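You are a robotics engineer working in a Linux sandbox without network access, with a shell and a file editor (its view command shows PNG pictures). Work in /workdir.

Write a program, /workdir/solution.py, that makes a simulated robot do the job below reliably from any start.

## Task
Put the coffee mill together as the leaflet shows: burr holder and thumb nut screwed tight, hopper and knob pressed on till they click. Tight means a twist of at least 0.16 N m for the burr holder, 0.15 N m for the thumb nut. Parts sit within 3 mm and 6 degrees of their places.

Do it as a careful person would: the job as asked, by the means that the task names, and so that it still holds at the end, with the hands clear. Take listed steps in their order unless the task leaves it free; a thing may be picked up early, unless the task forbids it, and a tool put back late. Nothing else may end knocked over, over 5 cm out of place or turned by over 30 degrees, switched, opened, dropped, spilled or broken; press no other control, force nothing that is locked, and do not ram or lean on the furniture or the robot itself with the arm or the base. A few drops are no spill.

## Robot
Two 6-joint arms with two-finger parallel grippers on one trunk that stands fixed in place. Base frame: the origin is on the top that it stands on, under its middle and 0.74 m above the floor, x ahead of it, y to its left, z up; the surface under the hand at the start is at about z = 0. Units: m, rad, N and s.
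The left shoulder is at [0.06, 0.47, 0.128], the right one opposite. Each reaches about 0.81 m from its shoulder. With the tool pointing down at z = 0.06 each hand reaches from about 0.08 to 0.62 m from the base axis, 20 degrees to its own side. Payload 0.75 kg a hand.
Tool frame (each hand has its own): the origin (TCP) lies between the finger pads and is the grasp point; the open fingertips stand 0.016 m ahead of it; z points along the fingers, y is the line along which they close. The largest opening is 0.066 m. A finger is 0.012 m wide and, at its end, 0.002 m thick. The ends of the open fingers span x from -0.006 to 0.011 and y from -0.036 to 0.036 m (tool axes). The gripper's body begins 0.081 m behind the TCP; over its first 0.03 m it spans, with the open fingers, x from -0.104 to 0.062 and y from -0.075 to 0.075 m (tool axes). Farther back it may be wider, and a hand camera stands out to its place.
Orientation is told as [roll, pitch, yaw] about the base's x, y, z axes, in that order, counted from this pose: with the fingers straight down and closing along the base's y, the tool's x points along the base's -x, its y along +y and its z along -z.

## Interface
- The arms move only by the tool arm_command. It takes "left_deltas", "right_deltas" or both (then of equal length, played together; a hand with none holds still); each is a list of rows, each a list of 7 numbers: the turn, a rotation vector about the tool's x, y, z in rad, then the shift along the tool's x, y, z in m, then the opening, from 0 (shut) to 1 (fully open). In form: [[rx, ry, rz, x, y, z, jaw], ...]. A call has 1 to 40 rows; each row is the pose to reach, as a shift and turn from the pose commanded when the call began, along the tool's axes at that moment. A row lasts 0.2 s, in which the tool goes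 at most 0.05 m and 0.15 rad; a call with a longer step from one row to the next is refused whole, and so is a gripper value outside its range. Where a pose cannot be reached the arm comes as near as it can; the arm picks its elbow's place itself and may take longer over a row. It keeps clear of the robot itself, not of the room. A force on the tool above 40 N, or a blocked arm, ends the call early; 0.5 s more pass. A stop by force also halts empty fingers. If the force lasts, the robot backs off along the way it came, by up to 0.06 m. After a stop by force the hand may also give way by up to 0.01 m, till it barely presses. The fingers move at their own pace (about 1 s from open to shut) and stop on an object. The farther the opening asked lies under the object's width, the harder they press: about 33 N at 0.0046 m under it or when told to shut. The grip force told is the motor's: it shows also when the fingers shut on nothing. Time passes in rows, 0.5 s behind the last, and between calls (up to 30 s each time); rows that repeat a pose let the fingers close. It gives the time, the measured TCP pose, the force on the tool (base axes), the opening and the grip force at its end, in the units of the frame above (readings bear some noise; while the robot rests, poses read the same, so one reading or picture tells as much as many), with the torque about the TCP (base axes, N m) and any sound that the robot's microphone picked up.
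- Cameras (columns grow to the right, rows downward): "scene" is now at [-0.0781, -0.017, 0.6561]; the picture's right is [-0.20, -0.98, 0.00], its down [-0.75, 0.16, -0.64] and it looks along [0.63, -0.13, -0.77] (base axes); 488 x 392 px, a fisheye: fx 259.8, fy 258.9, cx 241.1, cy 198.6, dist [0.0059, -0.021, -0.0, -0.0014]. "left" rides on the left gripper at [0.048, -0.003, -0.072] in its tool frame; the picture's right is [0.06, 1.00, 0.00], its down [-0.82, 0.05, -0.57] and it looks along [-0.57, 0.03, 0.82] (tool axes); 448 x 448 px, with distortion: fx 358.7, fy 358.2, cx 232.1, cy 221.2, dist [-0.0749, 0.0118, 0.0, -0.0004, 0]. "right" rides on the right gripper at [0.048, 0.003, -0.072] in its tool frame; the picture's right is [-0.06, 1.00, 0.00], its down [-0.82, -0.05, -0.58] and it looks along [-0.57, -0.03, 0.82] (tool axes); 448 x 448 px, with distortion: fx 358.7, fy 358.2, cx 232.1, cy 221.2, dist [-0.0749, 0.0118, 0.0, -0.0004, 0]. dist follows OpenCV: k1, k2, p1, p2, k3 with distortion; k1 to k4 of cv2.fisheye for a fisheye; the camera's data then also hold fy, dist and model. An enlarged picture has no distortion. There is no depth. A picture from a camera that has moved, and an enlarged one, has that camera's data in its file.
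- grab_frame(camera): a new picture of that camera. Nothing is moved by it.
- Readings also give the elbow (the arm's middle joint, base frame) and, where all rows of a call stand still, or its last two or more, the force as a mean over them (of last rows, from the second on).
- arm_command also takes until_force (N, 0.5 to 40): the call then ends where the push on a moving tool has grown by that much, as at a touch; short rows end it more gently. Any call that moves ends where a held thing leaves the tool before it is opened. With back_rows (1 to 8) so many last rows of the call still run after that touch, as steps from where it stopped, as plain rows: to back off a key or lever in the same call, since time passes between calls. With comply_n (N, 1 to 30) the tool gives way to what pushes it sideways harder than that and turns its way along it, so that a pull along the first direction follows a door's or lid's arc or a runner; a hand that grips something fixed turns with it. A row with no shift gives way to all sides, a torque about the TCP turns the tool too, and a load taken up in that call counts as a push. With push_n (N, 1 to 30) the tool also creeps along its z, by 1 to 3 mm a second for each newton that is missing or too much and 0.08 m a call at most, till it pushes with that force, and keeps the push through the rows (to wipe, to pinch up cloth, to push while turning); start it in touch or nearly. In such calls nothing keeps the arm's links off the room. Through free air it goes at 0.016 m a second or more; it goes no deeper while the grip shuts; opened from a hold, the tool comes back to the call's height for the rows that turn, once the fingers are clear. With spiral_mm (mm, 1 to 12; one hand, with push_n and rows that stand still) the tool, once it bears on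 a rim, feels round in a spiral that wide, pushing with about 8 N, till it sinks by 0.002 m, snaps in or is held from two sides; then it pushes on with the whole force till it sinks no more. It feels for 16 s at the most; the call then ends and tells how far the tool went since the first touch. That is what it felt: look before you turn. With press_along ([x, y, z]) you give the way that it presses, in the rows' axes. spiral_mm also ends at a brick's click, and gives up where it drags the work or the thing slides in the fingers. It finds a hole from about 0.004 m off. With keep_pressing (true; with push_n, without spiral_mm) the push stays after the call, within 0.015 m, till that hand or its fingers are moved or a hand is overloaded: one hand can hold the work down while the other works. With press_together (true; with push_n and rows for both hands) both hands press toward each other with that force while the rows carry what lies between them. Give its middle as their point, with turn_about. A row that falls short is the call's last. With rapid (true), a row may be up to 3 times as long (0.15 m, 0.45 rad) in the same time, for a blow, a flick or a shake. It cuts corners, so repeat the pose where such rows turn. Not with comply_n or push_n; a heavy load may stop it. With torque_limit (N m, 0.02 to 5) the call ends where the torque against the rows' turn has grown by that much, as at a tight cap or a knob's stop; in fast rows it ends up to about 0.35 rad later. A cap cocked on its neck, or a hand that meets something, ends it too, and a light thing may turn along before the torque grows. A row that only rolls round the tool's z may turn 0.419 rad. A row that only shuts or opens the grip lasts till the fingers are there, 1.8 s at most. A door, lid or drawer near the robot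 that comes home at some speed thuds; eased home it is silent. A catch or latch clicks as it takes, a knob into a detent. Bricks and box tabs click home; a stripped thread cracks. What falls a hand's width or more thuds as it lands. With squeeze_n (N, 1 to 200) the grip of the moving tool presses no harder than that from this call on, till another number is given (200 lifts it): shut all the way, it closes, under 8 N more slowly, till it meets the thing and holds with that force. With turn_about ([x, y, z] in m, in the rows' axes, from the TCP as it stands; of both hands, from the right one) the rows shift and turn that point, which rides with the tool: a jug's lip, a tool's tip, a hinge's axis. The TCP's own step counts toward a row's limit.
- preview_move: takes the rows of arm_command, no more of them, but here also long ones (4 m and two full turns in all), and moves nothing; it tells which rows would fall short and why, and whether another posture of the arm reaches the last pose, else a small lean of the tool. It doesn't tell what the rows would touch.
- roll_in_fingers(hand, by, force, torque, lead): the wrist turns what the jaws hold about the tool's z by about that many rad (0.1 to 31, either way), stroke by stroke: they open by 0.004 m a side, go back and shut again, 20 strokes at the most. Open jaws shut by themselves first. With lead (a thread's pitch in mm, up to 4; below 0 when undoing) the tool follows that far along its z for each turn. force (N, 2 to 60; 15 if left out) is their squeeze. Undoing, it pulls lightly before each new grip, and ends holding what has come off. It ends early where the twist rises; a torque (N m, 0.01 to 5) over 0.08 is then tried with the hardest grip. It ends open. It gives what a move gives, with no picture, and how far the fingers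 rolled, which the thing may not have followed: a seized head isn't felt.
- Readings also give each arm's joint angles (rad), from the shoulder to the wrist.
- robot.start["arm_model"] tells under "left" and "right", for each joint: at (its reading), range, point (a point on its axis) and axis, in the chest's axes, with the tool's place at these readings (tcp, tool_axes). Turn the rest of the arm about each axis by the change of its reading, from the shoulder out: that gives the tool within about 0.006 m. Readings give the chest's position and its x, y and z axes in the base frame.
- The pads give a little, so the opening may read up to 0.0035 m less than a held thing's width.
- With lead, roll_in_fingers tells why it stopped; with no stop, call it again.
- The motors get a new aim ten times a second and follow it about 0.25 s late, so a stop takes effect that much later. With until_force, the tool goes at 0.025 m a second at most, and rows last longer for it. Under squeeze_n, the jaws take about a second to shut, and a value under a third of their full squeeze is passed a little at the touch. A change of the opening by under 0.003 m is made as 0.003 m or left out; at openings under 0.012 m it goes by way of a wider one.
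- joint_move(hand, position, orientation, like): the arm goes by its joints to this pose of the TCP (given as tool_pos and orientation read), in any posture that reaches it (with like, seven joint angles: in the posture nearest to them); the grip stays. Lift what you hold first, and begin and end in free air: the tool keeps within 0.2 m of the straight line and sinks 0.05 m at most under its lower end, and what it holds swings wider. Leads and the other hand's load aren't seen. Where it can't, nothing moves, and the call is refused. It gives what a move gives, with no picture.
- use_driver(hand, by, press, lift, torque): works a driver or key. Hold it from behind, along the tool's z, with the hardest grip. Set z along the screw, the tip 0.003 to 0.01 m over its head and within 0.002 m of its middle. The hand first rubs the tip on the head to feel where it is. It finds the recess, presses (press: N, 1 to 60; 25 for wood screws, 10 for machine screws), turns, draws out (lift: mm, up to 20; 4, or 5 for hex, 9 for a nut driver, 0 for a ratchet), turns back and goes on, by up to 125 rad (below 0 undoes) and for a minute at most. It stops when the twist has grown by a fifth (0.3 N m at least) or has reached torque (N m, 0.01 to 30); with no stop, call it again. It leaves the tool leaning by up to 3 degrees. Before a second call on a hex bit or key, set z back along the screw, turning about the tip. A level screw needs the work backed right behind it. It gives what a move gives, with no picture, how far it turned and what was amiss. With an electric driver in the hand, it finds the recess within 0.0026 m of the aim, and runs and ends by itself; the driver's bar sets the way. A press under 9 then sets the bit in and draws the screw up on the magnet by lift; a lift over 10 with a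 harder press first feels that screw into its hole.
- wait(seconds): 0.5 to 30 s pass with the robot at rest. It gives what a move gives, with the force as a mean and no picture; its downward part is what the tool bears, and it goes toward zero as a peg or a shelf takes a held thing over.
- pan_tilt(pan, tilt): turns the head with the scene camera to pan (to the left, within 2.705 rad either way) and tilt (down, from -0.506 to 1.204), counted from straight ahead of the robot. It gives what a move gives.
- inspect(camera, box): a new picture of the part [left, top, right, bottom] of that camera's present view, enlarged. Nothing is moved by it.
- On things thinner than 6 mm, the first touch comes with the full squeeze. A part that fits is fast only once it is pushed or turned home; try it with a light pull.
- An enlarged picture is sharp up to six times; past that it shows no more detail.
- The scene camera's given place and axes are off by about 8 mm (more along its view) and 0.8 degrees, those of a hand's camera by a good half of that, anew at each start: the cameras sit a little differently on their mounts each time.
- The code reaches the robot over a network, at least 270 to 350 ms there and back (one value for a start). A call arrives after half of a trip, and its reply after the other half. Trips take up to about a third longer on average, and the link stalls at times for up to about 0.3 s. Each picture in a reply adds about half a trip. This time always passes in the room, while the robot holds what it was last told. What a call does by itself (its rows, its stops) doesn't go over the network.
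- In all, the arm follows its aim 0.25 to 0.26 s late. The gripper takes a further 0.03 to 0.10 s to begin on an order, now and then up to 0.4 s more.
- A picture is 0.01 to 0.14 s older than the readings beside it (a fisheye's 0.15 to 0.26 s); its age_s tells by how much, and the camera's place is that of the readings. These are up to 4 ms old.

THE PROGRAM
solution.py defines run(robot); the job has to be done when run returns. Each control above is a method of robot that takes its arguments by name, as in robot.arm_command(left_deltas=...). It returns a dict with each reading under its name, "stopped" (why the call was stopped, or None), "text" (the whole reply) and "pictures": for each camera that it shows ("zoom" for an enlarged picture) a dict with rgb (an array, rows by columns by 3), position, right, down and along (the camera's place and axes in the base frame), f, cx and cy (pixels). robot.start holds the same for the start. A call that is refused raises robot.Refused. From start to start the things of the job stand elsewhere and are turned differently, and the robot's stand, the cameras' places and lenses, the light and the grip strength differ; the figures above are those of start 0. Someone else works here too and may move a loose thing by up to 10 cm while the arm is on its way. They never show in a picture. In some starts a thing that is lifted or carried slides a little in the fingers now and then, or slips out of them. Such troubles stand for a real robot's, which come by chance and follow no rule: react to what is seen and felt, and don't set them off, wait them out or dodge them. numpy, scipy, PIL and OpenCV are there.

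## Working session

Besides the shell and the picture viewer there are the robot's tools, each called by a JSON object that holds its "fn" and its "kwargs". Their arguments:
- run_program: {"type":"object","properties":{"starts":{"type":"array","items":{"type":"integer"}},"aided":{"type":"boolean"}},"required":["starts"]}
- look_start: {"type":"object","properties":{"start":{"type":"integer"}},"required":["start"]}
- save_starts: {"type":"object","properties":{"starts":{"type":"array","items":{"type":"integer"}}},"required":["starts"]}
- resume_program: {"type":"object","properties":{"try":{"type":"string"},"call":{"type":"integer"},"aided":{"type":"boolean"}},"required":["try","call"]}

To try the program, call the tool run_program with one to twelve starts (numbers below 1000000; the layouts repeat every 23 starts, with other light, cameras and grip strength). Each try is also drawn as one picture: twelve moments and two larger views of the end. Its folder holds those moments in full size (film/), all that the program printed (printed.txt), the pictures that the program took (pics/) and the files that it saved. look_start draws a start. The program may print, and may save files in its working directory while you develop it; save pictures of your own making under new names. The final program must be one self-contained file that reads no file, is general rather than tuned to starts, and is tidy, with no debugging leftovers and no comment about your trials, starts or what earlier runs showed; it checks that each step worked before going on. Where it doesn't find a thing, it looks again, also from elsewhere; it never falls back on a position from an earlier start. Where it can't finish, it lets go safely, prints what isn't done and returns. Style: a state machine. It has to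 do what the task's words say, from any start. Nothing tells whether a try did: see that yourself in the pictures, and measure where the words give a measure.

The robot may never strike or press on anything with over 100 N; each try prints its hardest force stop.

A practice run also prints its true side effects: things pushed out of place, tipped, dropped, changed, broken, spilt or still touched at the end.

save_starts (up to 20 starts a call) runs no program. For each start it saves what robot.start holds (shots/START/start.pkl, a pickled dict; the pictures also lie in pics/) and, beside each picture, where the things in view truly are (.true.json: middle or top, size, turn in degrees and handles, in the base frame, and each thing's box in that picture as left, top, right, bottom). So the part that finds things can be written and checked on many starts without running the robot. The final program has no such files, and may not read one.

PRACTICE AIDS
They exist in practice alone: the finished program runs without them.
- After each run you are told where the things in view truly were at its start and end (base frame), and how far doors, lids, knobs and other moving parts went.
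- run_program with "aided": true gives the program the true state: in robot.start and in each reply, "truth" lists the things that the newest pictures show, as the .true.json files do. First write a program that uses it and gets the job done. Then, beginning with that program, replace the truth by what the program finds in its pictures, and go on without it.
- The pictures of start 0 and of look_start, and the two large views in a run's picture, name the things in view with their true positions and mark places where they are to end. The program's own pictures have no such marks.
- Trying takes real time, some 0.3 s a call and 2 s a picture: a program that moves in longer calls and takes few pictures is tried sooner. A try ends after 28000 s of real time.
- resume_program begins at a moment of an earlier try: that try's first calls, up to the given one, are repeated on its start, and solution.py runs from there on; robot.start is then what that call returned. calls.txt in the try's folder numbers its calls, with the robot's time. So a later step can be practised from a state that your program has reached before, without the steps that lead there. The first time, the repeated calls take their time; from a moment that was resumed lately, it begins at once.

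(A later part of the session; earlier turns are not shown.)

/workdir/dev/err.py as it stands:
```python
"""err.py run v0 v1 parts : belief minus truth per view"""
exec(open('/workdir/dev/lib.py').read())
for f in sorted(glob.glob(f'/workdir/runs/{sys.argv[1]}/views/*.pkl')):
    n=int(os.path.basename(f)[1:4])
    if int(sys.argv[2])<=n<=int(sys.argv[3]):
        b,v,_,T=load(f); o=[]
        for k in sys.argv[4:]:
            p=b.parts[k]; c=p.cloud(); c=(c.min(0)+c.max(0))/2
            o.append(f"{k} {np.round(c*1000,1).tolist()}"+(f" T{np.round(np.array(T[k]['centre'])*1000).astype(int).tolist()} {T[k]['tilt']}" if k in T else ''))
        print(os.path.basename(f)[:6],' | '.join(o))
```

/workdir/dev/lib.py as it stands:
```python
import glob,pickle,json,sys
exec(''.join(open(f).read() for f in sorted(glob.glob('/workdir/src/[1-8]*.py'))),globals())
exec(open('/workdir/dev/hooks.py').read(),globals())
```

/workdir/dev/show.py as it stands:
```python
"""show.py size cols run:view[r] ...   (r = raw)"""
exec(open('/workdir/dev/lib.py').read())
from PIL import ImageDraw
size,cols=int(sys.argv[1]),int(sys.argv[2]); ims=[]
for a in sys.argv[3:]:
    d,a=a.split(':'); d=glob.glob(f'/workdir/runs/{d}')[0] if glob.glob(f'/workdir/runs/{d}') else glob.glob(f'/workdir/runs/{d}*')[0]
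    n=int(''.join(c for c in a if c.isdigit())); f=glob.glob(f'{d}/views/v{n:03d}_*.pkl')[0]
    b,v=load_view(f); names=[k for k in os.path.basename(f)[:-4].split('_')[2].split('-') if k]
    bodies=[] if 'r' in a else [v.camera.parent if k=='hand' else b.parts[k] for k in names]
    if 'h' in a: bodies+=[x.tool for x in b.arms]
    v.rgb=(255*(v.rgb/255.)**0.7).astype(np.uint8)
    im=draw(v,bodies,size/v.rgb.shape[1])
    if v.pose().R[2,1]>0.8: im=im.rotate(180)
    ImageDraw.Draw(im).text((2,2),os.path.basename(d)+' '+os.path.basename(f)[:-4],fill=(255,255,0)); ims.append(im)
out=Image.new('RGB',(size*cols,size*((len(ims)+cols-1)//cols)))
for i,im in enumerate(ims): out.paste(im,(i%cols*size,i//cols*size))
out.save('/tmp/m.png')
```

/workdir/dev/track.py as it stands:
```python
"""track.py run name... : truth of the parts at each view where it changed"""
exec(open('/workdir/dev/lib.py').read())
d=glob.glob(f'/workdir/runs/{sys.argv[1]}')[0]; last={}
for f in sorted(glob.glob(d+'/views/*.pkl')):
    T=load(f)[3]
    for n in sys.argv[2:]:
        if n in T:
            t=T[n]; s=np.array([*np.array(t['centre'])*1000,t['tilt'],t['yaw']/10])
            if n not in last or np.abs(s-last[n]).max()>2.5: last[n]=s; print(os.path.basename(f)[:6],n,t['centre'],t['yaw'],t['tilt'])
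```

```bash
cd /workdir; for d in runs/030*; do echo == $d $(grep STATE $d/log.txt | tail -1 | grep -o 'cpu.*'); grep -E 'stroke True|tighten|stopped: [a-z]|SEATING (nut|holder) True' $d/log.txt | sed 's/  */ /g; s/; the commanded.*//' | cut -c1-150; done
```

```text
== runs/030_start26 cpu 450
[113] stopped: stopped in row 34 (left hand): the torque grew by the amount asked
[114 274.9] stroke True 0.8 5.4 F [-1.1, 2.3, 0.4] T [-0.18, -0.05, 0.01]
[116] stopped: stopped in row 4 (left hand): the torque grew by the amount asked
[117 279.4] tighten True 0.018 F [-0.3, -1.7, 0.4] T [-0.06, -0.03, -0.02]
[123 284.6] SEATING holder True [0.4, -0.1, 58.6] lean [0.5, 0.2] yaw -0.8
[575] stopped: stopped in row 7 (left hand): the torque grew by the amount asked
[576 1377.2] stroke True 0.31 0.45 F [0.8, -1.7, 0.4] T [0.01, -0.05, 0.01]
[578 1387.0] tighten False 0.592 F [1.5, -3.4, 5.1] T [0.15, 0.11, 0.09]
[588] stopped: stopped in row 3 (left hand): the torque grew by the amount asked
[589 1407.2] stroke True -0.07 0.11 F [0.5, -1.6, -0.1] T [-0.03, -0.04, 0.03]
[591] stopped: stopped in row 14 (left hand): the torque grew by the amount asked
[592 1414.8] tighten True 0.216 F [0.1, -1.4, 1.1] T [0.01, -0.07, 0.01]
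[602 1434.2] SEATING nut True [2.5, 0.2, 70.1] lean [1.7, -0.5] yaw -19.0
== runs/030_start27 cpu 247
[129] stopped: stopped in row 34 (left hand): the torque grew by the amount asked
[130 318.6] stroke True 0.84 5.41 F [-0.4, 3.7, -0.9] T [-0.15, -0.06, 0.0]
[132] stopped: stopped in row 9 (left hand): the torque grew by the amount asked
[133 324.9] tighten True 0.119 F [-1.0, 3.3, -0.4] T [-0.09, -0.12, 0.01]
[139 330.2] SEATING holder True [1.0, -0.3, 58.6] lean [-0.2, 0.3] yaw 179.0
[527] stopped: stopped in row 4 (left hand): the torque grew by the amount asked
[528 1133.8] stroke True 0.41 0.21 F [-1.0, 1.9, -0.7] T [0.0, -0.05, 0.0]
[530 1143.7] tighten False 0.581 F [0.4, -0.2, 1.2] T [0.03, 0.04, 0.26]
[540] stopped: stopped in row 4 (left hand): the torque grew by the amount asked
[541 1160.2] stroke True 0.52 0.09 F [0.6, 2.5, -0.8] T [-0.06, -0.04, 0.01]
[543] stopped: stopped in row 20 (left hand): the torque grew by the amount asked
[544 1169.8] tighten True 0.339 F [-1.1, 3.2, 0.9] T [-0.08, -0.05, 0.05]
[554 1189.5] SEATING nut True [-1.2, -0.1, 70.3] lean [-0.9, -0.2] yaw -171.8
== runs/030_start29 cpu 306
[117] stopped: stopped in row 13 (right hand): the torque grew by the amount asked
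[118 296.8] stroke True 1.23 3.79 F [-0.3, -2.2, -0.3] T [0.14, -0.04, -0.02]
[120] stopped: stopped in row 4 (right hand): the torque grew by the amount asked
[121 301.3] tighten True 0.011 F [-0.1, -2.8, 0.5] T [0.08, -0.05, 0.0]
[127 306.6] SEATING holder True [-0.1, 0.1, 59.0] lean [-0.4, -0.2] yaw -117.5
[495] stopped: stopped in row 11 (right hand): the torque grew by the amount asked
[496 1149.5] stroke True 0.22 0.67 F [1.0, 5.7, 6.9] T [-0.22, 0.06, -0.02]
[498 1159.4] tighten False 0.587 F [0.3, 0.9, 4.1] T [-0.02, 0.01, 0.18]
[508] stopped: stopped in row 3 (right hand): the torque grew by the amount asked
[509 1177.7] stroke True -0.05 0.04 F [-0.4, 0.0, -0.7] T [0.1, 0.0, 0.0]
[511] stopped: stopped in row 8 (right hand): the torque grew by the amount asked
[512 1183.7] tighten True 0.116 F [-0.4, -0.2, 0.5] T [0.08, 0.0, 0.02]
[522 1204.3] SEATING nut True [0.6, -0.3, 69.8] lean [-0.1, -0.4] yaw 89.9
== runs/030_start31 cpu 306
[121] stopped: stopped in row 18 (left hand): the torque grew by the amount asked
[122 304.0] stroke True 0.61 3.79 F [-0.9, 2.3, -0.6] T [-0.12, -0.02, 0.0]
[124] stopped: stopped in row 7 (left hand): the torque grew by the amount asked
[125 309.8] tighten True 0.068 F [-0.1, 1.3, -0.2] T [-0.08, -0.04, -0.03]
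[131 315.6] SEATING holder True [0.5, -0.3, 58.6] lean [-0.3, 0.5] yaw -162.1
[338] stopped: stopped in row 6 (right hand): the held thing left the tool
[530] stopped: stopped in row 9 (left hand): the torque grew by the amount asked
[531 1223.0] stroke True -0.0 0.51 F [1.5, -5.1, 1.6] T [0.0, -0.07, 0.02]
[533] stopped: stopped in row 20 (left hand): the torque grew by the amount asked
[534 1232.4] tighten True 0.343 F [0.0, -1.6, -0.7] T [-0.02, -0.03, 0.06]
[544 1252.3] SEATING nut True [-1.1, 0.2, 70.1] lean [-0.6, -0.4] yaw -164.0
== runs/030_start34 cpu 282
[145] stopped: stopped in row 29 (left hand): the torque grew by the amount asked
[146 393.2] stroke True 0.52 4.38 F [-1.4, 2.8, 0.4] T [-0.1, -0.07, -0.02]
[148] stopped: stopped in row 4 (left hand): the torque grew by the amount asked
[149 397.8] tighten True 0.02 F [-0.2, 2.7, -0.1] T [-0.12, -0.06, 0.03]
[155 403.3] SEATING holder True [0.5, -0.4, 58.7] lean [0.5, -0.1] yaw 141.2
[520] stopped: stopped in row 12 (left hand): the torque grew by the amount asked
[521 1190.3] stroke True -0.19 0.79 F [-0.7, 4.5, -0.2] T [-0.1, -0.04, 0.03]
[523] stopped: stopped in row 32 (left hand): the torque grew by the amount asked
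[524 1201.6] tighten True 0.577 F [-1.3, 4.6, -0.7] T [-0.08, -0.07, 0.04]
[534 1221.6] SEATING nut True [0.1, -0.8, 70.0] lean [0.1, -0.6] yaw -76.1
== runs/030_start35 cpu 416
[112] stopped: stopped in row 34 (left hand): the torque grew by the amount asked
[113 279.7] stroke True 0.82 5.42 F [-1.8, 3.4, 0.2] T [-0.17, -0.06, 0.01]
[115] stopped: stopped in row 4 (left hand): the torque grew by the amount asked
[116 284.1] tighten True 0.022 F [-0.7, 1.7, 0.3] T [-0.11, -0.06, 0.01]
[122 289.5] SEATING holder True [0.9, -0.9, 58.7] lean [-0.4, 0.6] yaw 165.5
[527] stopped: stopped in row 13 (left hand): the torque grew by the amount asked
[528 1285.3] stroke True 0.29 0.84 F [-1.2, 4.0, -0.6] T [-0.15, -0.05, 0.01]
[530] stopped: stopped in row 32 (left hand): the torque grew by the amount asked
[531 1296.2] tighten True 0.567 F [-0.5, 2.5, -2.1] T [-0.2, -0.03, 0.05]
[541 1316.0] SEATING nut True [0.4, -0.5, 70.2] lean [-0.3, -1.3] yaw -100.3
== runs/030_start36 cpu 317
[150] stopped: stopped in row 18 (left hand): the torque grew by the amount asked
[151 339.1] stroke True 0.53 3.79 F [-0.1, 0.1, 0.6] T [-0.01, -0.06, 0.01]
[153] stopped: stopped in row 4 (left hand): the torque grew by the amount asked
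[154 343.5] tighten True 0.028 F [-0.4, 0.3, 0.0] T [0.04, -0.05, -0.02]
[160 348.8] SEATING holder True [0.6, 0.4, 58.7] lean [0.2, -0.7] yaw -157.5
[623] stopped: stopped in row 14 (left hand): the torque grew by the amount asked
[624 1306.0] stroke True 0.08 0.92 F [-1.5, 1.8, -0.1] T [-0.05, -0.05, -0.03]
[626] stopped: stopped in row 8 (left hand): the torque grew by the amount asked
[627 1311.4] tighten True 0.105 F [-0.3, 2.6, 1.1] T [-0.08, -0.02, 0.03]
[637 1330.8] SEATING nut True [-0.5, 0.4, 69.9] lean [1.1, 0.2] yaw -156.4
== runs/030_start37 cpu 387
[135] stopped: stopped in row 3 (left hand): the torque grew by the amount asked
[136 355.2] stroke True 0.02 0.04 F [-0.3, -0.8, 0.2] T [-0.04, -0.03, 0.02]
[138] stopped: stopped in row 13 (left hand): the torque grew by the amount asked
[139 362.5] tighten True 0.202 F [0.4, 0.1, 0.5] T [-0.1, -0.02, -0.01]
[145 368.2] SEATING holder True [1.0, -1.3, 59.1] lean [0.1, -0.3] yaw 167.0
[403] stopped: stopped in row 6 (left hand): the held thing left the tool
[568] stopped: stopped in row 9 (left hand): the torque grew by the amount asked
[569 1388.6] stroke True -0.28 0.59 F [-1.1, 1.4, 0.0] T [0.03, -0.03, -0.02]
[571 1400.5] tighten False 0.577 F [1.7, -1.0, 0.8] T [-0.1, -0.01, 0.16]
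[582] stopped: stopped in row 3 (left hand): the torque grew by the amount asked
[583 1420.8] stroke True 0.12 0.16 F [-0.1, 2.1, 0.0] T [-0.04, -0.01, -0.02]
[585] stopped: stopped in row 21 (left hand): the torque grew by the amount asked
[586 1430.0] tighten True 0.351 F [-0.3, 4.6, 0.1] T [-0.11, -0.01, -0.02]
[596 1450.5] SEATING nut True [-0.9, 0.1, 70.0] lean [-0.8, 0.6] yaw 112.7
== runs/030_start38 cpu 244
[136] stopped: stopped in row 33 (left hand): the torque grew by the amount asked
[137 333.1] stroke True 0.81 5.38 F [-0.8, 3.1, 0.6] T [-0.16, -0.05, -0.03]
[139] stopped: stopped in row 4 (left hand): the torque grew by the amount asked
[140 337.9] tighten True 0.042 F [-0.7, 2.5, 0.3] T [-0.18, -0.03, -0.03]
[146 343.3] SEATING holder True [0.4, -0.4, 58.7] lean [0.3, -0.0] yaw 174.1
[520] stopped: stopped in row 9 (left hand): the torque grew by the amount asked
[521 1142.5] stroke True 0.02 0.53 F [-1.0, 4.5, -0.8] T [-0.17, -0.08, 0.0]
[523] stopped: stopped in row 19 (left hand): the torque grew by the amount asked
[524 1152.2] tighten True 0.327 F [-1.1, 3.6, 1.0] T [-0.06, -0.05, 0.02]
[534 1172.2] SEATING nut True [-0.8, 0.4, 70.1] lean [-0.9, 0.4] yaw 159.4
== runs/030_start39 cpu 287
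[127] stopped: stopped in row 27 (left hand): the torque grew by the amount asked
[128 306.0] stroke True 0.79 4.87 F [0.2, -1.0, -0.3] T [-0.1, -0.03, -0.01]
[130] stopped: stopped in row 4 (left hand): the torque grew by the amount asked
[131 310.8] tighten True 0.041 F [0.2, -0.9, 0.1] T [0.01, -0.08, 0.04]
[137 316.2] SEATING holder True [0.6, 0.2, 58.6] lean [-0.4, -0.5] yaw -146.1
[523] stopped: stopped in row 8 (left hand): the torque grew by the amount asked
[524 1149.7] stroke True -0.53 0.43 F [-0.1, -1.1, 0.9] T [-0.04, -0.05, 0.0]
[526 1160.5] tighten False 0.585 F [1.2, -1.7, 2.8] T [0.05, 0.1, 0.19]
[535] stopped: stopped in row 5 (left hand): the torque grew by the amount asked
[536 1176.5] stroke True 0.11 0.26 F [-0.1, -3.5, 0.8] T [0.13, -0.01, 0.0]
[538] stopped: stopped in row 8 (left hand): the torque grew by the amount asked
[539 1182.8] tighten True 0.108 F [-0.3, 0.9, -1.0] T [0.02, 0.0, 0.02]
[549 1202.6] SEATING nut True [-0.6, 0.6, 70.0] lean [0.8, 1.7] yaw 178.4
== runs/030_start40 cpu 246
[ 36] stopped: stopped in row 9 (right hand): the held thing left the tool
[139] stopped: stopped in row 27 (left hand): the torque grew by the amount asked
[140 344.0] stroke True 0.48 4.45 F [-1.4, 0.0, -0.5] T [-0.15, -0.07, 0.04]
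[142] stopped: stopped in row 5 (left hand): the torque grew by the amount asked
[143 349.0] tighten True 0.049 F [0.4, -4.6, 4.5] T [0.22, -0.09, 0.01]
[149 354.4] SEATING holder True [0.1, -0.1, 58.5] lean [-0.2, 0.3] yaw -22.1
[548] stopped: stopped in row 11 (left hand): the torque grew by the amount asked
[549 1195.7] stroke True 0.21 0.75 F [-0.2, 2.0, 0.3] T [-0.11, -0.04, -0.02]
[551] stopped: stopped in row 4 (left hand): the torque grew by the amount asked
[552 1200.5] tighten True 0.036 F [-0.4, -0.3, -0.5] T [-0.02, -0.06, 0.05]
[562 1221.3] SEATING nut True [-0.9, 0.4, 70.2] lean [-0.6, 0.9] yaw -57.1
== runs/030_start45 cpu 272
[133] stopped: stopped in row 26 (right hand): the torque grew by the amount asked
[134 347.7] stroke True 0.61 4.74 F [-1.4, -3.7, 0.6] T [0.19, -0.02, 0.0]
[136] stopped: stopped in row 4 (right hand): the torque grew by the amount asked
[137 352.2] tighten True 0.03 F [-0.7, -2.7, -0.5] T [0.14, -0.07, 0.0]
[143 357.6] SEATING holder True [-0.6, 0.2, 59.0] lean [0.2, 0.4] yaw 36.4
[514] stopped: stopped in row 11 (right hand): the torque grew by the amount asked
[515 1124.2] stroke True 0.28 0.66 F [-0.8, -1.6, 0.4] T [0.13, -0.01, -0.01]
[517] stopped: stopped in row 29 (right hand): the torque grew by the amount asked
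[518 1136.9] tighten True 0.514 F [-0.5, -0.3, -1.1] T [0.14, 0.01, 0.01]
[528 1156.6] SEATING nut True [0.9, -0.2, 70.0] lean [0.6, -0.2] yaw 133.7
```

```bash
cd /workdir; echo == 26; dev/l 030_start26 'travel' 200 | grep -B16 -A3 'does not sit'; dev/l 030_start26 'travel' 200 | grep -B22 -A1 'does not go in'; echo == 35;  dev/l 030_start35 'travel' 200 | grep -B22 -A12 'does not show the crank'; dev/l 030_start35 'travel' 200 | grep -B12 -A12 'not on its thread'
```

```text
== 26
[319 706.5] v124_l hopper:0.79 spindle:0.69 crank:0.86
[320 706.5] v125_r hopper:0.93 spindle:0.00/1 crank:0.94
[320 706.5] line_up 73 [-0.3, 0.7, 73.3] lean [0.1, -0.2] yaw -179.9 want 180
[324 713.5] v126_l hopper:0.79 spindle:0.72 crank:0.85
[325 713.5] v127_r hopper:0.92 spindle:0.00/6 crank:0.95
[325 713.5] line_up 73 [0.0, 0.1, 72.7] lean [-0.0, 0.0] yaw 180.0 want 180
[327 717.5] v128_l hopper:0.78 spindle:0.61/74 crank:0.85 | hopper:0.78 spindle:0.71 crank:0.83 gain 0.01
[327 717.5] lower 67.8 [-0.2, 0.4, 70.3] lean [-0.1, -0.1] yaw -179.6 F [-1.1, -0.4, -1.7] T [0.11, -0.01, -0.01]
[329 726.2] v129_l hopper:0.78 spindle:0.69 crank:0.80
[329 726.2] lower 62.7 [-0.6, 0.9, 64.8] lean [0.0, -0.3] yaw -179.8 F [-0.5, 1.6, -0.3] T [0.05, -0.02, 0.0]
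[331 729.6] v130_l hopper:0.74 spindle:0.66/37 crank:0.74 | hopper:0.79 spindle:0.83 crank:0.75 gain 0.05!
[331 729.6] lower 57.5 [-2.4, -3.3, 57.7] lean [-2.1, -4.1] yaw 179.2 F [0.3, 6.1, 5.6] T [-0.16, 0.0, 0.03]
[334 742.0] STATE CHECK crank right cpu 208
[335 742.0] v131_l hopper:0.82 spindle:0.00/47 crank:0.82 | hopper:0.82 spindle:0.59 crank:0.72 gain -0.03
[336 742.0] v132_r hopper:0.94 spindle:0.00/20 crank:0.76 | hopper:0.92 spindle:0.57 crank:0.84 gain 0.03
[337 742.0] SEATING crank False [-2.8, -4.0, 58.8] lean [-9.5, -4.7] yaw 179.4
[337 742.0] TROUBLE the crank does not sit right
[337 742.0] STATE PREPARE crank right cpu 222
[337 742.0] STATE PICK crank right cpu 223
[340 765.9] v133_r spin(crank):0/0.65/-0.00 
[353 792.4] v137_l hopper:0.76 spindle:0.00/96 crank:0.81 | hopper:0.79 spindle:0.75 crank:0.82 gain 0.07!
[354 792.4] v138_r hopper:0.92 spindle:0.51/78 crank:0.79 | hopper:0.92 spindle:0.57 crank:0.74 gain -0.01
[359 810.8] v139_l hopper:0.78 spindle:0.64/101 crank:0.83 | hopper:0.77 spindle:0.70 crank:0.83 gain 0.01
[360 810.8] v140_r hopper:0.92 spindle:0.00/74 crank:0.84 | hopper:0.92 spindle:0.55 crank:0.86 gain 0.02
[360 810.8] line_up 86 [0.0, -1.4, 85.5] lean [-0.1, 0.6] yaw 0.2 want 0
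[365 827.9] v141_l hopper:0.78 spindle:0.71 crank:0.86
[366 827.9] v142_r hopper:0.94 spindle:0.00/74 crank:0.86 | hopper:0.92 spindle:0.53 crank:0.85 gain -0.01
[366 827.9] line_up 86 [0.3, -0.6, 86.3] lean [0.1, 0.4] yaw -0.1 want 0
[371 840.4] v143_l hopper:0.77 spindle:0.67/96 crank:0.86 | hopper:0.75 spindle:0.74 crank:0.86 gain 0.01
[372 840.4] v144_r hopper:0.93 spindle:0.00/70 crank:0.86 | hopper:0.93 spindle:0.54 crank:0.86 gain 0.01
[372 840.4] line_up 86 [0.1, 0.4, 86.0] lean [0.3, 0.1] yaw 0.4 want 0
[374 852.0] v145_l hopper:0.79 spindle:0.60/91 crank:0.85 | hopper:0.73 spindle:0.77 crank:0.86 gain 0.01
[374 852.0] lower 80.0 [-0.1, 0.4, 79.9] lean [0.0, -0.1] yaw 0.4 F [0.5, 7.6, 2.8] T [-0.14, 0.03, 0.03]
[376 858.9] v146_l hopper:0.74 spindle:0.63/80 crank:0.84 | hopper:0.77 spindle:0.76 crank:0.84 gain 0.04
[377 858.9] v147_r hopper:0.93 spindle:0.59/55 crank:0.81 | hopper:0.92 spindle:0.63 crank:0.79 gain -0.00
[377 858.9] line_up 73 [0.0, 0.4, 72.7] lean [0.0, -0.1] yaw -0.3 want 0
[379 870.8] v148_l hopper:0.77 spindle:0.67/63 crank:0.89 | hopper:0.72 spindle:0.74 crank:0.88 gain -0.01
[379 870.8] lower 67.8 [0.3, -0.4, 67.4] lean [-0.1, 0.0] yaw 0.2 F [0.6, 2.6, 0.3] T [-0.12, 0.07, -0.01]
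[381 877.5] v149_l hopper:0.76 spindle:0.60/63 crank:0.87 | hopper:0.74 spindle:0.60 crank:0.87 gain -0.01
[381 877.5] lower 62.7 [0.8, -0.0, 66.8] lean [-0.2, -0.5] yaw -0.2 F [-0.4, -3.9, -0.8] T [0.13, -0.01, 0.05]
[383 884.5] v150_l hopper:0.71 spindle:0.60/62 crank:0.86 | hopper:0.73 spindle:0.76 crank:0.85 gain 0.04
[383 884.5] lower 62.7 [0.4, -0.4, 66.4] lean [0.3, -0.3] yaw -0.2 F [-0.4, -3.5, 3.3] T [-0.13, -0.04, -0.03]
[383 884.5] TROUBLE the crank does not go in
[383 884.5] STATE RECOVER crank right cpu 287
== 35
[364 843.6] miss grip left [-0.07 -0.38 -0.19] [-0.06 -0.11 0.08] F [1.4, -3.1, 0.5] T [0.13, 0.04, 0.01]
[365 845.2] width nut 0.0226 33.0
[366 845.2] v141_l nut:0.87
[366 845.2] STATE INSERT nut left cpu 250
[369 853.8] v142_r hopper:0.86 crank:0.74 spindle:0.55/32 nut:0.97 | hopper:0.80 crank:0.70 spindle:0.52 nut:0.97 gain -0.04
[370 853.8] v143_l hopper:0.96 crank:0.87 spindle:0.00/4 nut:0.84
[375 869.0] v144_r hopper:0.82 crank:0.69 spindle:0.00/35 nut:0.94 | hopper:0.81 crank:0.66 spindle:0.62 nut:0.86 gain -0.01
[376 869.0] v145_l hopper:0.94 crank:0.88 spindle:0.00/5 nut:0.80
[376 869.0] line_up 86 [0.6, -0.4, 85.4] lean [-0.0, -0.1] yaw 45.0 want 45
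[381 887.0] v146_r hopper:0.78 crank:0.72 spindle:0.00/35 nut:0.87 | hopper:0.81 crank:0.67 spindle:0.62 nut:0.84 gain 0.00
[382 887.0] v147_l hopper:0.95 crank:0.83 spindle:0.00/5 nut:0.84
[382 887.0] line_up 86 [0.5, -0.1, 86.3] lean [0.1, 0.2] yaw 44.6 want 45
[384 901.1] v148_r hopper:0.82 crank:0.69 spindle:0.00/23 nut:0.74 | hopper:0.79 crank:0.66 spindle:0.71 nut:0.79 gain 0.01
[384 901.1] lower 80.8 [0.8, 0.3, 82.3] lean [-0.2, -0.1] yaw 44.9 F [-0.4, 1.4, -0.9] T [-0.14, 0.0, 0.01]
[386 913.9] v149_r hopper:0.80 crank:0.63/355 spindle:0.75 nut:0.90 | hopper:0.79 crank:0.64 spindle:0.67 nut:0.87 gain -0.01
[386 913.9] lower 75.5 [0.1, -0.3, 77.9] lean [-0.1, -0.2] yaw 44.8 F [0.7, -1.6, -0.5] T [0.05, -0.03, 0.0]
[389 929.2] STATE CHECK nut left cpu 300
[390 929.2] v150_r hopper:0.83 crank:0.70 spindle:0.67/16 nut:0.88
[391 929.2] v151_l hopper:0.98 crank:0.88 spindle:0.00/4 nut:0.84
[391 929.2] SEATING nut False [0.3, -0.5, 76.0] lean [0.2, -1.1] yaw 44.8
[391 929.2] STATE FASTEN nut left cpu 302
[395 941.9] v152_r hopper:0.94 crank:0.00/260 | hopper:0.99 crank:0.00 gain 0.02
[395 941.9] TROUBLE the right camera does not show the crank
[395 941.9] STATE RECOVER nut left cpu 310
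[398 956.6] STATE CHECK nut left cpu 310
[399 956.6] v153_r hopper:0.93 crank:0.55/275 spindle:0.00/9 nut:0.83 | hopper:0.97 crank:0.00 spindle:0.00 nut:0.85 gain -0.01
[400 956.6] v154_l hopper:0.97 crank:0.88 spindle:0.00/3 nut:0.85
[400 956.6] SEATING nut False [0.1, -0.8, 76.3] lean [0.1, -1.4] yaw 44.8
[400 956.6] STATE FASTEN nut left cpu 320
[402 969.1] v155_r hopper:0.82 crank:0.57/259 | hopper:0.99 crank:0.64 gain 0.11!
[404 979.0] v156_r hopper:1.00 crank:0.68/241 | hopper:0.99 crank:0.64 gain -0.03
[407 991.5] v157_r hopper:0.95 crank:0.59/188 | hopper:0.94 crank:0.64 gain 0.03
[408 1000.9] miss level right [-0.42 0.54 -0.02] [-0.04 0.07 0.2 ] F [-0.5, 1.4, -2.1] T [0.14, -0.04, 0.0]
[411 1007.1] v158_l nut:0.86
[413 1009.5] v159_l nut:0.90
[415 1012.1] v160_l nut:0.91
[418 1017.6] miss grip left [0.2 0.37 0.2 ] [ 0.09 -0.11 -0.1 ] F [-0.9, 2.9, -1.6] T [-0.12, -0.05, -0.01]
[419 1019.0] width nut 0.0226 33.3
[422 1026.7] stroke False 6.17 5.61 F [1.5, -3.0, 1.8] T [0.24, 0.0, 0.03]
[427 1034.8] v161_r hopper:0.96 crank:0.64/188 spindle:0.00/1 nut:0.66/22 | hopper:0.99 crank:0.73 spindle:0.00 nut:0.67 gain 0.05!
[428 1034.8] v162_l hopper:0.90 crank:0.73 spindle:0.00/2 nut:0.00/166 | hopper:0.90 crank:0.83 spindle:0.00 nut:0.00 gain 0.03
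[428 1034.8] regrip [-3.4, -2.6, 80.7] lean [-0.8, -1.1] yaw 83.0
[430 1050.0] miss grip left [ 0.09 -0.14 0.07] [-0.15 0.05 -0.01] F [0.3, -2.0, -0.2] T [-0.03, -0.03, 0.01]
[431 1051.6] width nut 0.0224 32.9
[434 1059.5] stroke False 10.66 5.49 F [1.4, 1.1, -0.4] T [0.24, -0.02, 0.03]
[439 1067.7] v163_r hopper:0.98 crank:0.64/229 spindle:0.00/4 nut:0.00/12 | hopper:0.99 crank:0.70 spindle:0.00 nut:0.00 gain 0.03
[440 1067.7] v164_l hopper:0.90 crank:0.74 spindle:0.00/2 nut:0.00/158 | hopper:0.88 crank:0.83 spindle:0.00 nut:0.00 gain 0.02
[440 1067.7] TROUBLE the nut is not on its thread
[440 1067.7] STATE RECOVER nut left cpu 361
[444 1082.7] STATE CHECK nut left cpu 361
[445 1082.7] v165_r hopper:0.96 crank:0.60/301 spindle:0.00/8 nut:0.00/42 | hopper:0.94 crank:0.59 spindle:0.00 nut:0.89 gain 0.06!
[446 1082.7] v166_l hopper:0.95 crank:0.75 spindle:0.00/0 nut:0.90
[446 1082.7] SEATING nut False [0.2, -0.9, 74.6] lean [0.1, -1.7] yaw 129.0
[446 1082.7] STATE FASTEN nut left cpu 368
[448 1091.5] v167_r hopper:0.94 crank:0.65/256 | hopper:1.00 crank:0.70 gain 0.06!
[450 1096.8] v168_r hopper:1.00 crank:0.72
[453 1102.3] v169_r hopper:0.92 crank:0.67/189 | hopper:0.95 crank:0.66 gain 0.01
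[455 1110.3] miss level right [-0.43 -0. 0.17] [0.03 0.11 0.09] F [0.0, 0.1, -2.0] T [0.18, -0.01, -0.03]
[458 1113.7] v170_l nut:0.88
[460 1115.9] v171_l nut:0.90
```

```bash
cd /workdir; python3 dev/show.py 440 3 030_start35:152 030_start35:161 030_start35:162 030_start26:128 030_start26:130 030_start26:150; python3 dev/err.py 030_start35 156 166 hopper crank nut; python3 dev/err.py 030_start26 126 133 spindle crank; python3 dev/err.py 030_start26 146 152 spindle crank;
```

```text
v156_r hopper [160.9, 5.8, 101.1] T[159, 3, 102] 0 | crank [151.7, -33.4, 136.7] T[150, -38, 142] 8 | nut [159.4, 4.0, 161.2] T[159, 1, 162] 2
v157_r hopper [161.2, 5.9, 101.1] T[159, 3, 102] 0 | crank [152.3, -33.3, 136.6] T[150, -38, 142] 8 | nut [159.9, 4.1, 161.2] T[159, 1, 162] 2
v158_l hopper [161.4, 4.3, 101.1] T[159, 3, 102] 0 | crank [152.4, -35.1, 136.4] T[150, -38, 142] 8 | nut [160.2, 2.0, 161.0] T[159, 1, 162] 2
v159_l hopper [161.3, 4.3, 101.1] T[159, 3, 102] 0 | crank [152.3, -35.0, 136.4] T[150, -38, 142] 8 | nut [160.1, 2.1, 161.0] T[159, 1, 162] 2
v160_l hopper [161.3, 4.4, 101.1] T[159, 3, 102] 0 | crank [152.4, -34.9, 136.5] T[150, -38, 142] 8 | nut [160.3, 2.3, 161.1] T[159, 1, 162] 2
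v161_r hopper [161.4, 4.7, 101.1] T[159, 3, 102] 0 | crank [150.2, -33.0, 137.4] T[147, -38, 143] 8 | nut [157.8, 1.9, 165.6] T[159, 1, 161] 2
v162_l hopper [161.3, 4.2, 101.1] T[159, 3, 102] 0 | crank [150.2, -33.7, 137.4] T[147, -38, 143] 8 | nut [157.4, 1.4, 165.6] T[159, 1, 161] 2
v163_r hopper [161.4, 3.4, 101.1] T[160, 2, 102] 0 | crank [149.8, -33.6, 139.0] T[146, -38, 143] 7 | nut [157.6, 1.8, 164.8] T[159, 1, 160] 1
v164_l hopper [161.4, 3.0, 101.1] T[160, 2, 102] 0 | crank [149.7, -34.3, 138.8] T[146, -38, 143] 7 | nut [157.3, 1.2, 164.8] T[159, 1, 160] 1
v165_r hopper [161.6, 2.3, 101.1] T[160, 2, 102] 0 | crank [149.5, -34.3, 138.5] T[146, -38, 143] 7 | nut [161.1, 1.9, 159.8] T[159, 1, 160] 1
v166_l hopper [161.0, 2.8, 101.1] T[160, 2, 102] 0 | crank [149.1, -34.5, 138.2] T[146, -38, 143] 7 | nut [160.4, 1.3, 159.5] T[159, 1, 160] 1
v126_l spindle [157.2, 2.4, 117.5] T[158, 6, 118] 0 | crank [128.6, 27.9, 161.1] T[127, 33, 162] 1
v127_r spindle [157.1, 2.5, 117.5] T[158, 6, 118] 0 | crank [128.6, 27.8, 161.2] T[127, 33, 162] 1
v128_l spindle [157.1, 2.5, 117.5] T[158, 6, 118] 0 | crank [128.7, 28.0, 158.9] T[127, 33, 159] 1
v129_l spindle [157.2, 2.5, 117.5] T[158, 6, 118] 0 | crank [129.0, 29.0, 153.6] T[128, 34, 154] 1
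v130_l spindle [158.1, 2.8, 117.0] T[158, 6, 118] 1 | crank [129.3, 28.5, 146.3] T[128, 34, 147] 1
v131_l spindle [158.0, 2.8, 117.0] T[157, 6, 118] 2 | crank [128.3, 28.2, 135.5] T[126, 35, 143] 8
v132_r spindle [157.4, 2.0, 117.0] T[157, 6, 118] 2 | crank [127.6, 27.8, 135.7] T[126, 35, 143] 8
v133_r spindle [157.4, 2.0, 117.0] T[157, 6, 118] 2 | crank [127.6, 27.8, 135.7] T[126, 35, 143] 8
v146_l spindle [157.0, 2.2, 117.3] T[158, 6, 118] 0 | crank [190.6, -13.2, 162.2] T[193, -12, 163] 2
v147_r spindle [156.9, 2.0, 117.3] T[158, 6, 118] 0 | crank [190.5, -13.3, 162.2] T[193, -12, 164] 2
v148_l spindle [156.9, 1.9, 117.3] T[158, 6, 118] 0 | crank [190.6, -14.0, 157.0] T[193, -12, 158] 2
v149_l spindle [157.0, 1.9, 117.3] T[158, 6, 118] 0 | crank [191.2, -14.1, 156.5] T[194, -13, 157] 2
v150_l spindle [157.0, 2.0, 117.3] T[158, 6, 118] 0 | crank [190.6, -14.1, 155.9] T[193, -13, 157] 2
v151_l spindle [156.9, 2.3, 117.3] T[158, 7, 118] 0 | crank [190.6, -14.3, 186.0] T[193, -13, 187] 2
v152_r spindle [157.0, 2.3, 117.3] T[158, 7, 118] 0 | crank [190.6, -14.3, 185.9] T[193, -13, 187] 2
```

View /tmp/m.png

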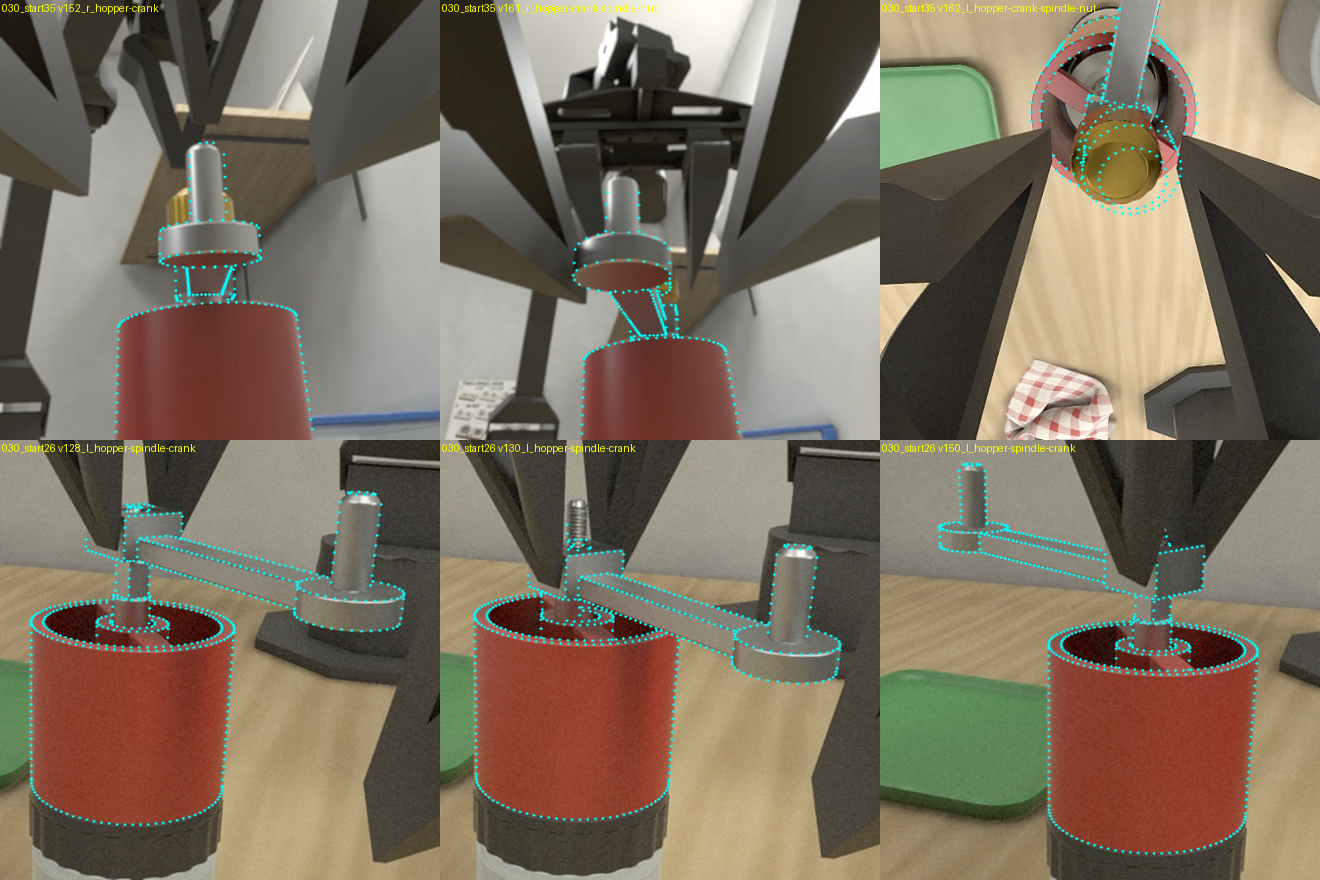

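```bash
cd /workdir; echo == 36; dev/l 030_start36 'travel| v[0-9]+_' 200 | grep -B12 -A12 'will not line'; echo == 37; dev/l 030_start37 'zzz' 200 | grep -B8 -A10 'not under'; dev/l 030_start37 'zzz' 200 | grep -B6 -A12 'has left'; dev/l 030_start37 zzz 250 | tail -6; python3 dev/track.py 030_start37 ring nut | head -20;  python3 dev/track.py 030_start31 crank | head;  python3 dev/track.py 030_start40 jar | head -5
```

```text
== 36
[265 547.5] STATE PREPARE hopper left cpu 129
[266 557.8] STATE PICK hopper right cpu 130
[280 580.7] miss grip right [2.38 0.28 0.67] [ 0.14 -0.14 0.28] F [2.0, 1.4, 0.8] T [0.0, 0.11, 0.0]
[281 582.1] width hopper 0.0568 33.0
[282 582.1] STATE INSERT hopper right cpu 132
[292 601.7] line_up 103 [-1.1, 0.2, 105.8] lean [0.1, 0.2] yaw -164.4 want 195
[298 612.9] line_up 103 [0.4, 0.7, 101.4] lean [-0.1, -0.2] yaw -166.1 want 195
[304 621.5] line_up 103 [0.6, 0.6, 104.0] lean [-0.2, -0.0] yaw -164.4 want 195
[310 632.9] line_up 103 [1.2, -0.5, 100.9] lean [-0.3, 0.0] yaw -164.5 want 195
[316 641.2] line_up 103 [0.2, -1.4, 103.4] lean [-0.1, 0.4] yaw -164.5 want 195
[322 649.7] line_up 103 [-1.0, 0.5, 101.9] lean [0.2, -0.1] yaw -164.8 want 195
[328 658.2] line_up 103 [0.4, 1.2, 100.0] lean [-0.0, -0.3] yaw -164.5 want 195
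[328 658.2] TROUBLE the hopper will not line up
[328 658.2] STATE RECOVER hopper right cpu 147
[330 663.1] STATE INSERT hopper right cpu 147
[338 672.2] line_up 103 [0.3, 1.5, 102.0] lean [0.1, -0.2] yaw -164.9 want 195
[344 680.7] line_up 103 [-0.5, -0.3, 100.8] lean [0.1, -0.2] yaw -165.1 want 195
[350 689.2] line_up 103 [0.8, -0.2, 100.5] lean [0.3, 0.1] yaw -165.0 want 195
[355 696.2] line_up 103 [0.2, -0.2, 102.1] lean [0.1, -0.1] yaw -166.2 want 195
[357 700.0] lower 97.0 [0.0, 0.0, 95.6] lean [0.2, -0.1] yaw -164.6 F [0.5, 1.5, -0.6] T [0.01, -0.01, -0.02]
[363 708.6] line_up 61 [1.2, -1.1, 63.6] lean [-0.2, 0.6] yaw -169.2 want 195
[369 720.9] line_up 61 [0.2, 0.3, 60.0] lean [0.0, 0.1] yaw -164.7 want 195
[371 724.8] lower 55.0 [-1.6, 2.0, 54.4] lean [0.1, 0.2] yaw -162.9 F [0.1, 1.1, -0.2] T [-0.06, 0.0, 0.01]
[377 735.5] line_up 36 [1.8, -2.4, 36.4] lean [-0.0, 0.1] yaw -165.5 want 195
[380 746.8] line_up 36 [-0.2, -0.5, 35.0] lean [0.5, -0.2] yaw -166.5 want 195
== 37
[177 443.9] SEATING spindle False [0.3, 0.4, 20.1] lean [0.3, 0.2] yaw -120.9
[177 443.9] STATE PREPARE ring right cpu 118
[177 443.9] travel right 2 5.0 [120.7, -169.6, 156.8] lean [6.8, 32.1] yaw -102.0
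[178 456.5] STATE PICK ring left cpu 118
[178 456.5] travel left 1 5.0 [356.4, 100.8, 82.1] lean [-0.0, 0.0] yaw 131.3
[180 460.8] v070_l spin(spindle):0/0.60/0.54 ring:0.94 spin(ring):0/0.82/0.76
[180 460.8] travel left 1 5.0 [356.7, 100.2, 82.2] lean [-0.0, -0.0] yaw 131.5
[183 466.0] v071_l ring:0.00/322 | ring:0.00 gain 0.00
[183 466.0] TROUBLE the ring is not under the left hand
[183 466.0] STATE RECOVER ring left cpu 121
[185 470.7] STATE CHECK ring left cpu 121
[185 470.7] STATE PREPARE ring left cpu 121
[185 470.7] STATE SEARCH ring left cpu 121
[185 470.7] travel left 1 5.0 [320.0, 300.0, 250.0] lean [0.0, 0.0] yaw 145.6
[186 475.4] travel right 1 5.0 [320.0, -300.0, 250.0] lean [0.0, 0.0] yaw -145.6
[188 479.8] finds ring:0.87@305,91
[188 479.8] v072_s nut:0.95 knob:0.96 spin(ring):-18/0.78/0.76
[189 479.8] v073_s hopper:0.93 crank:0.80 spin(crank):0/0.60/0.04
[189 479.8] STATE PREPARE ring left cpu 123
[397 958.2] v153_l nut:0.86
[400 964.3] miss grip left [-0.54 0.56 0.99] [0.19 0.09 0.12] F [-3.3, 4.2, -1.2] T [-0.13, -0.06, 0.0]
[401 966.0] width nut 0.0227 26.1
[402 966.0] v154_l nut:0.89
[402 966.0] STATE INSERT nut left cpu 267
[403] stopped: stopped in row 6 (left hand): the held thing left the tool; the commanded pose is now the measured one heard: None
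[404 970.4] TROUBLE the nut has left the left hand
[404 970.4] STATE RECOVER nut left cpu 267
[406 973.6] STATE CHECK nut left cpu 267
[406 973.6] STATE PREPARE nut left cpu 267
[406 973.6] STATE SEARCH nut left cpu 267
[406 973.6] travel left 1 5.0 [320.0, 300.0, 250.0] lean [0.0, 0.0] yaw 145.6
[407 979.0] travel right 1 5.0 [320.0, -300.0, 250.0] lean [0.0, 0.0] yaw -145.6
[409 983.6] finds nut:0.79@350,10
[409 983.6] v155_s knob:0.94
[410 983.6] v156_s 
[410 983.6] STATE PREPARE nut left cpu 268
[410 983.6] travel right 1 5.0 [120.9, -169.8, 156.7] lean [6.8, 32.1] yaw -102.0
[411 989.8] STATE PICK nut left cpu 268
[661 1593.6] travel right 1 5.0 [278.8, -209.5, 200.0] lean [36.8, 43.9] yaw -130.0
[663 1604.5] travel right 1 5.0 [120.9, -169.6, 156.5] lean [6.8, 32.1] yaw -102.0
[665 1607.9] v221_r hopper:0.80 holder:0.90 jar:0.00/191 crank:0.88 nut:0.85 knob:0.81 | hopper:0.80 holder:0.86 jar:0.00 crank:0.87 nut:0.85 knob:0.76 gain -0.01
[666 1607.9] v222_l hopper:0.87 holder:0.74 jar:0.00/189 crank:0.95 nut:0.92 knob:0.83 | hopper:0.84 holder:0.56 jar:0.80 crank:0.95 nut:0.88 knob:0.86 gain 0.03
[666 1607.9] travel left 1 5.0 [320.0, 300.0, 250.0] lean [0.0, 0.0] yaw 145.6
[667 1620.1] travel right 1 5.0 [320.0, -300.0, 250.0] lean [0.0, 0.0] yaw -145.6
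v001_s ring [0.355, 0.106, 0.015] 115.0 0
v001_s nut [0.351, 0.019, 0.013] 85.0 0
v071_l ring [0.305, 0.095, 0.015] 118.0 0
v078_r ring [0.154, 0.015, 0.19] 106.0 1
v080_r ring [0.154, 0.013, 0.174] 106.0 0
v084_r ring [0.154, 0.015, 0.165] 107.0 1
v085_r ring [0.154, 0.013, 0.103] 107.0 0
v087_r ring [0.153, 0.015, 0.099] 106.0 0
v088_r ring [0.154, 0.014, 0.093] 106.0 0
v089_r ring [0.154, 0.014, 0.088] 106.0 0
v155_s nut [0.351, 0.013, 0.013] 81.0 0
v161_r nut [0.153, 0.012, 0.182] 85.0 2
v163_r nut [0.153, 0.012, 0.172] 85.0 2
v171_r nut [0.153, 0.011, 0.168] 86.0 2
v172_r nut [0.152, 0.012, 0.162] 86.0 2
v180_r nut [0.153, 0.011, 0.161] 128.0 1
v182_r nut [0.153, 0.01, 0.16] 176.0 2
v184_r nut [0.153, 0.01, 0.159] -139.0 2
v186_r nut [0.154, 0.011, 0.158] -98.0 1
v188_r nut [0.153, 0.01, 0.157] -51.0 2
v001_s crank [0.3, -0.3, 0.017] -78.0 0
v133_s crank [0.301, -0.297, 0.017] -80.0 0
v140_l crank [0.123, 0.027, 0.186] 149.0 1
v142_l crank [0.123, 0.026, 0.175] 149.0 1
v144_l crank [0.123, 0.027, 0.169] 149.0 1
v145_l crank [0.123, 0.026, 0.163] 148.0 1
v147_l crank [0.124, 0.026, 0.158] 148.0 1
v148_l crank [0.124, 0.026, 0.153] 148.0 1
v149_l crank [0.124, 0.026, 0.149] 148.0 1
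v150_l crank [0.123, 0.027, 0.142] 147.0 9
v001_s jar [0.318, -0.187, 0.036] -59.0 0
v017_s jar [0.281, -0.142, 0.036] -72.0 0
v024_l jar [0.167, 0.001, 0.051] -134.0 1
v026_l jar [0.167, 0.002, 0.042] -134.0 0
v028_l jar [0.166, 0.001, 0.037] -134.0 0
```

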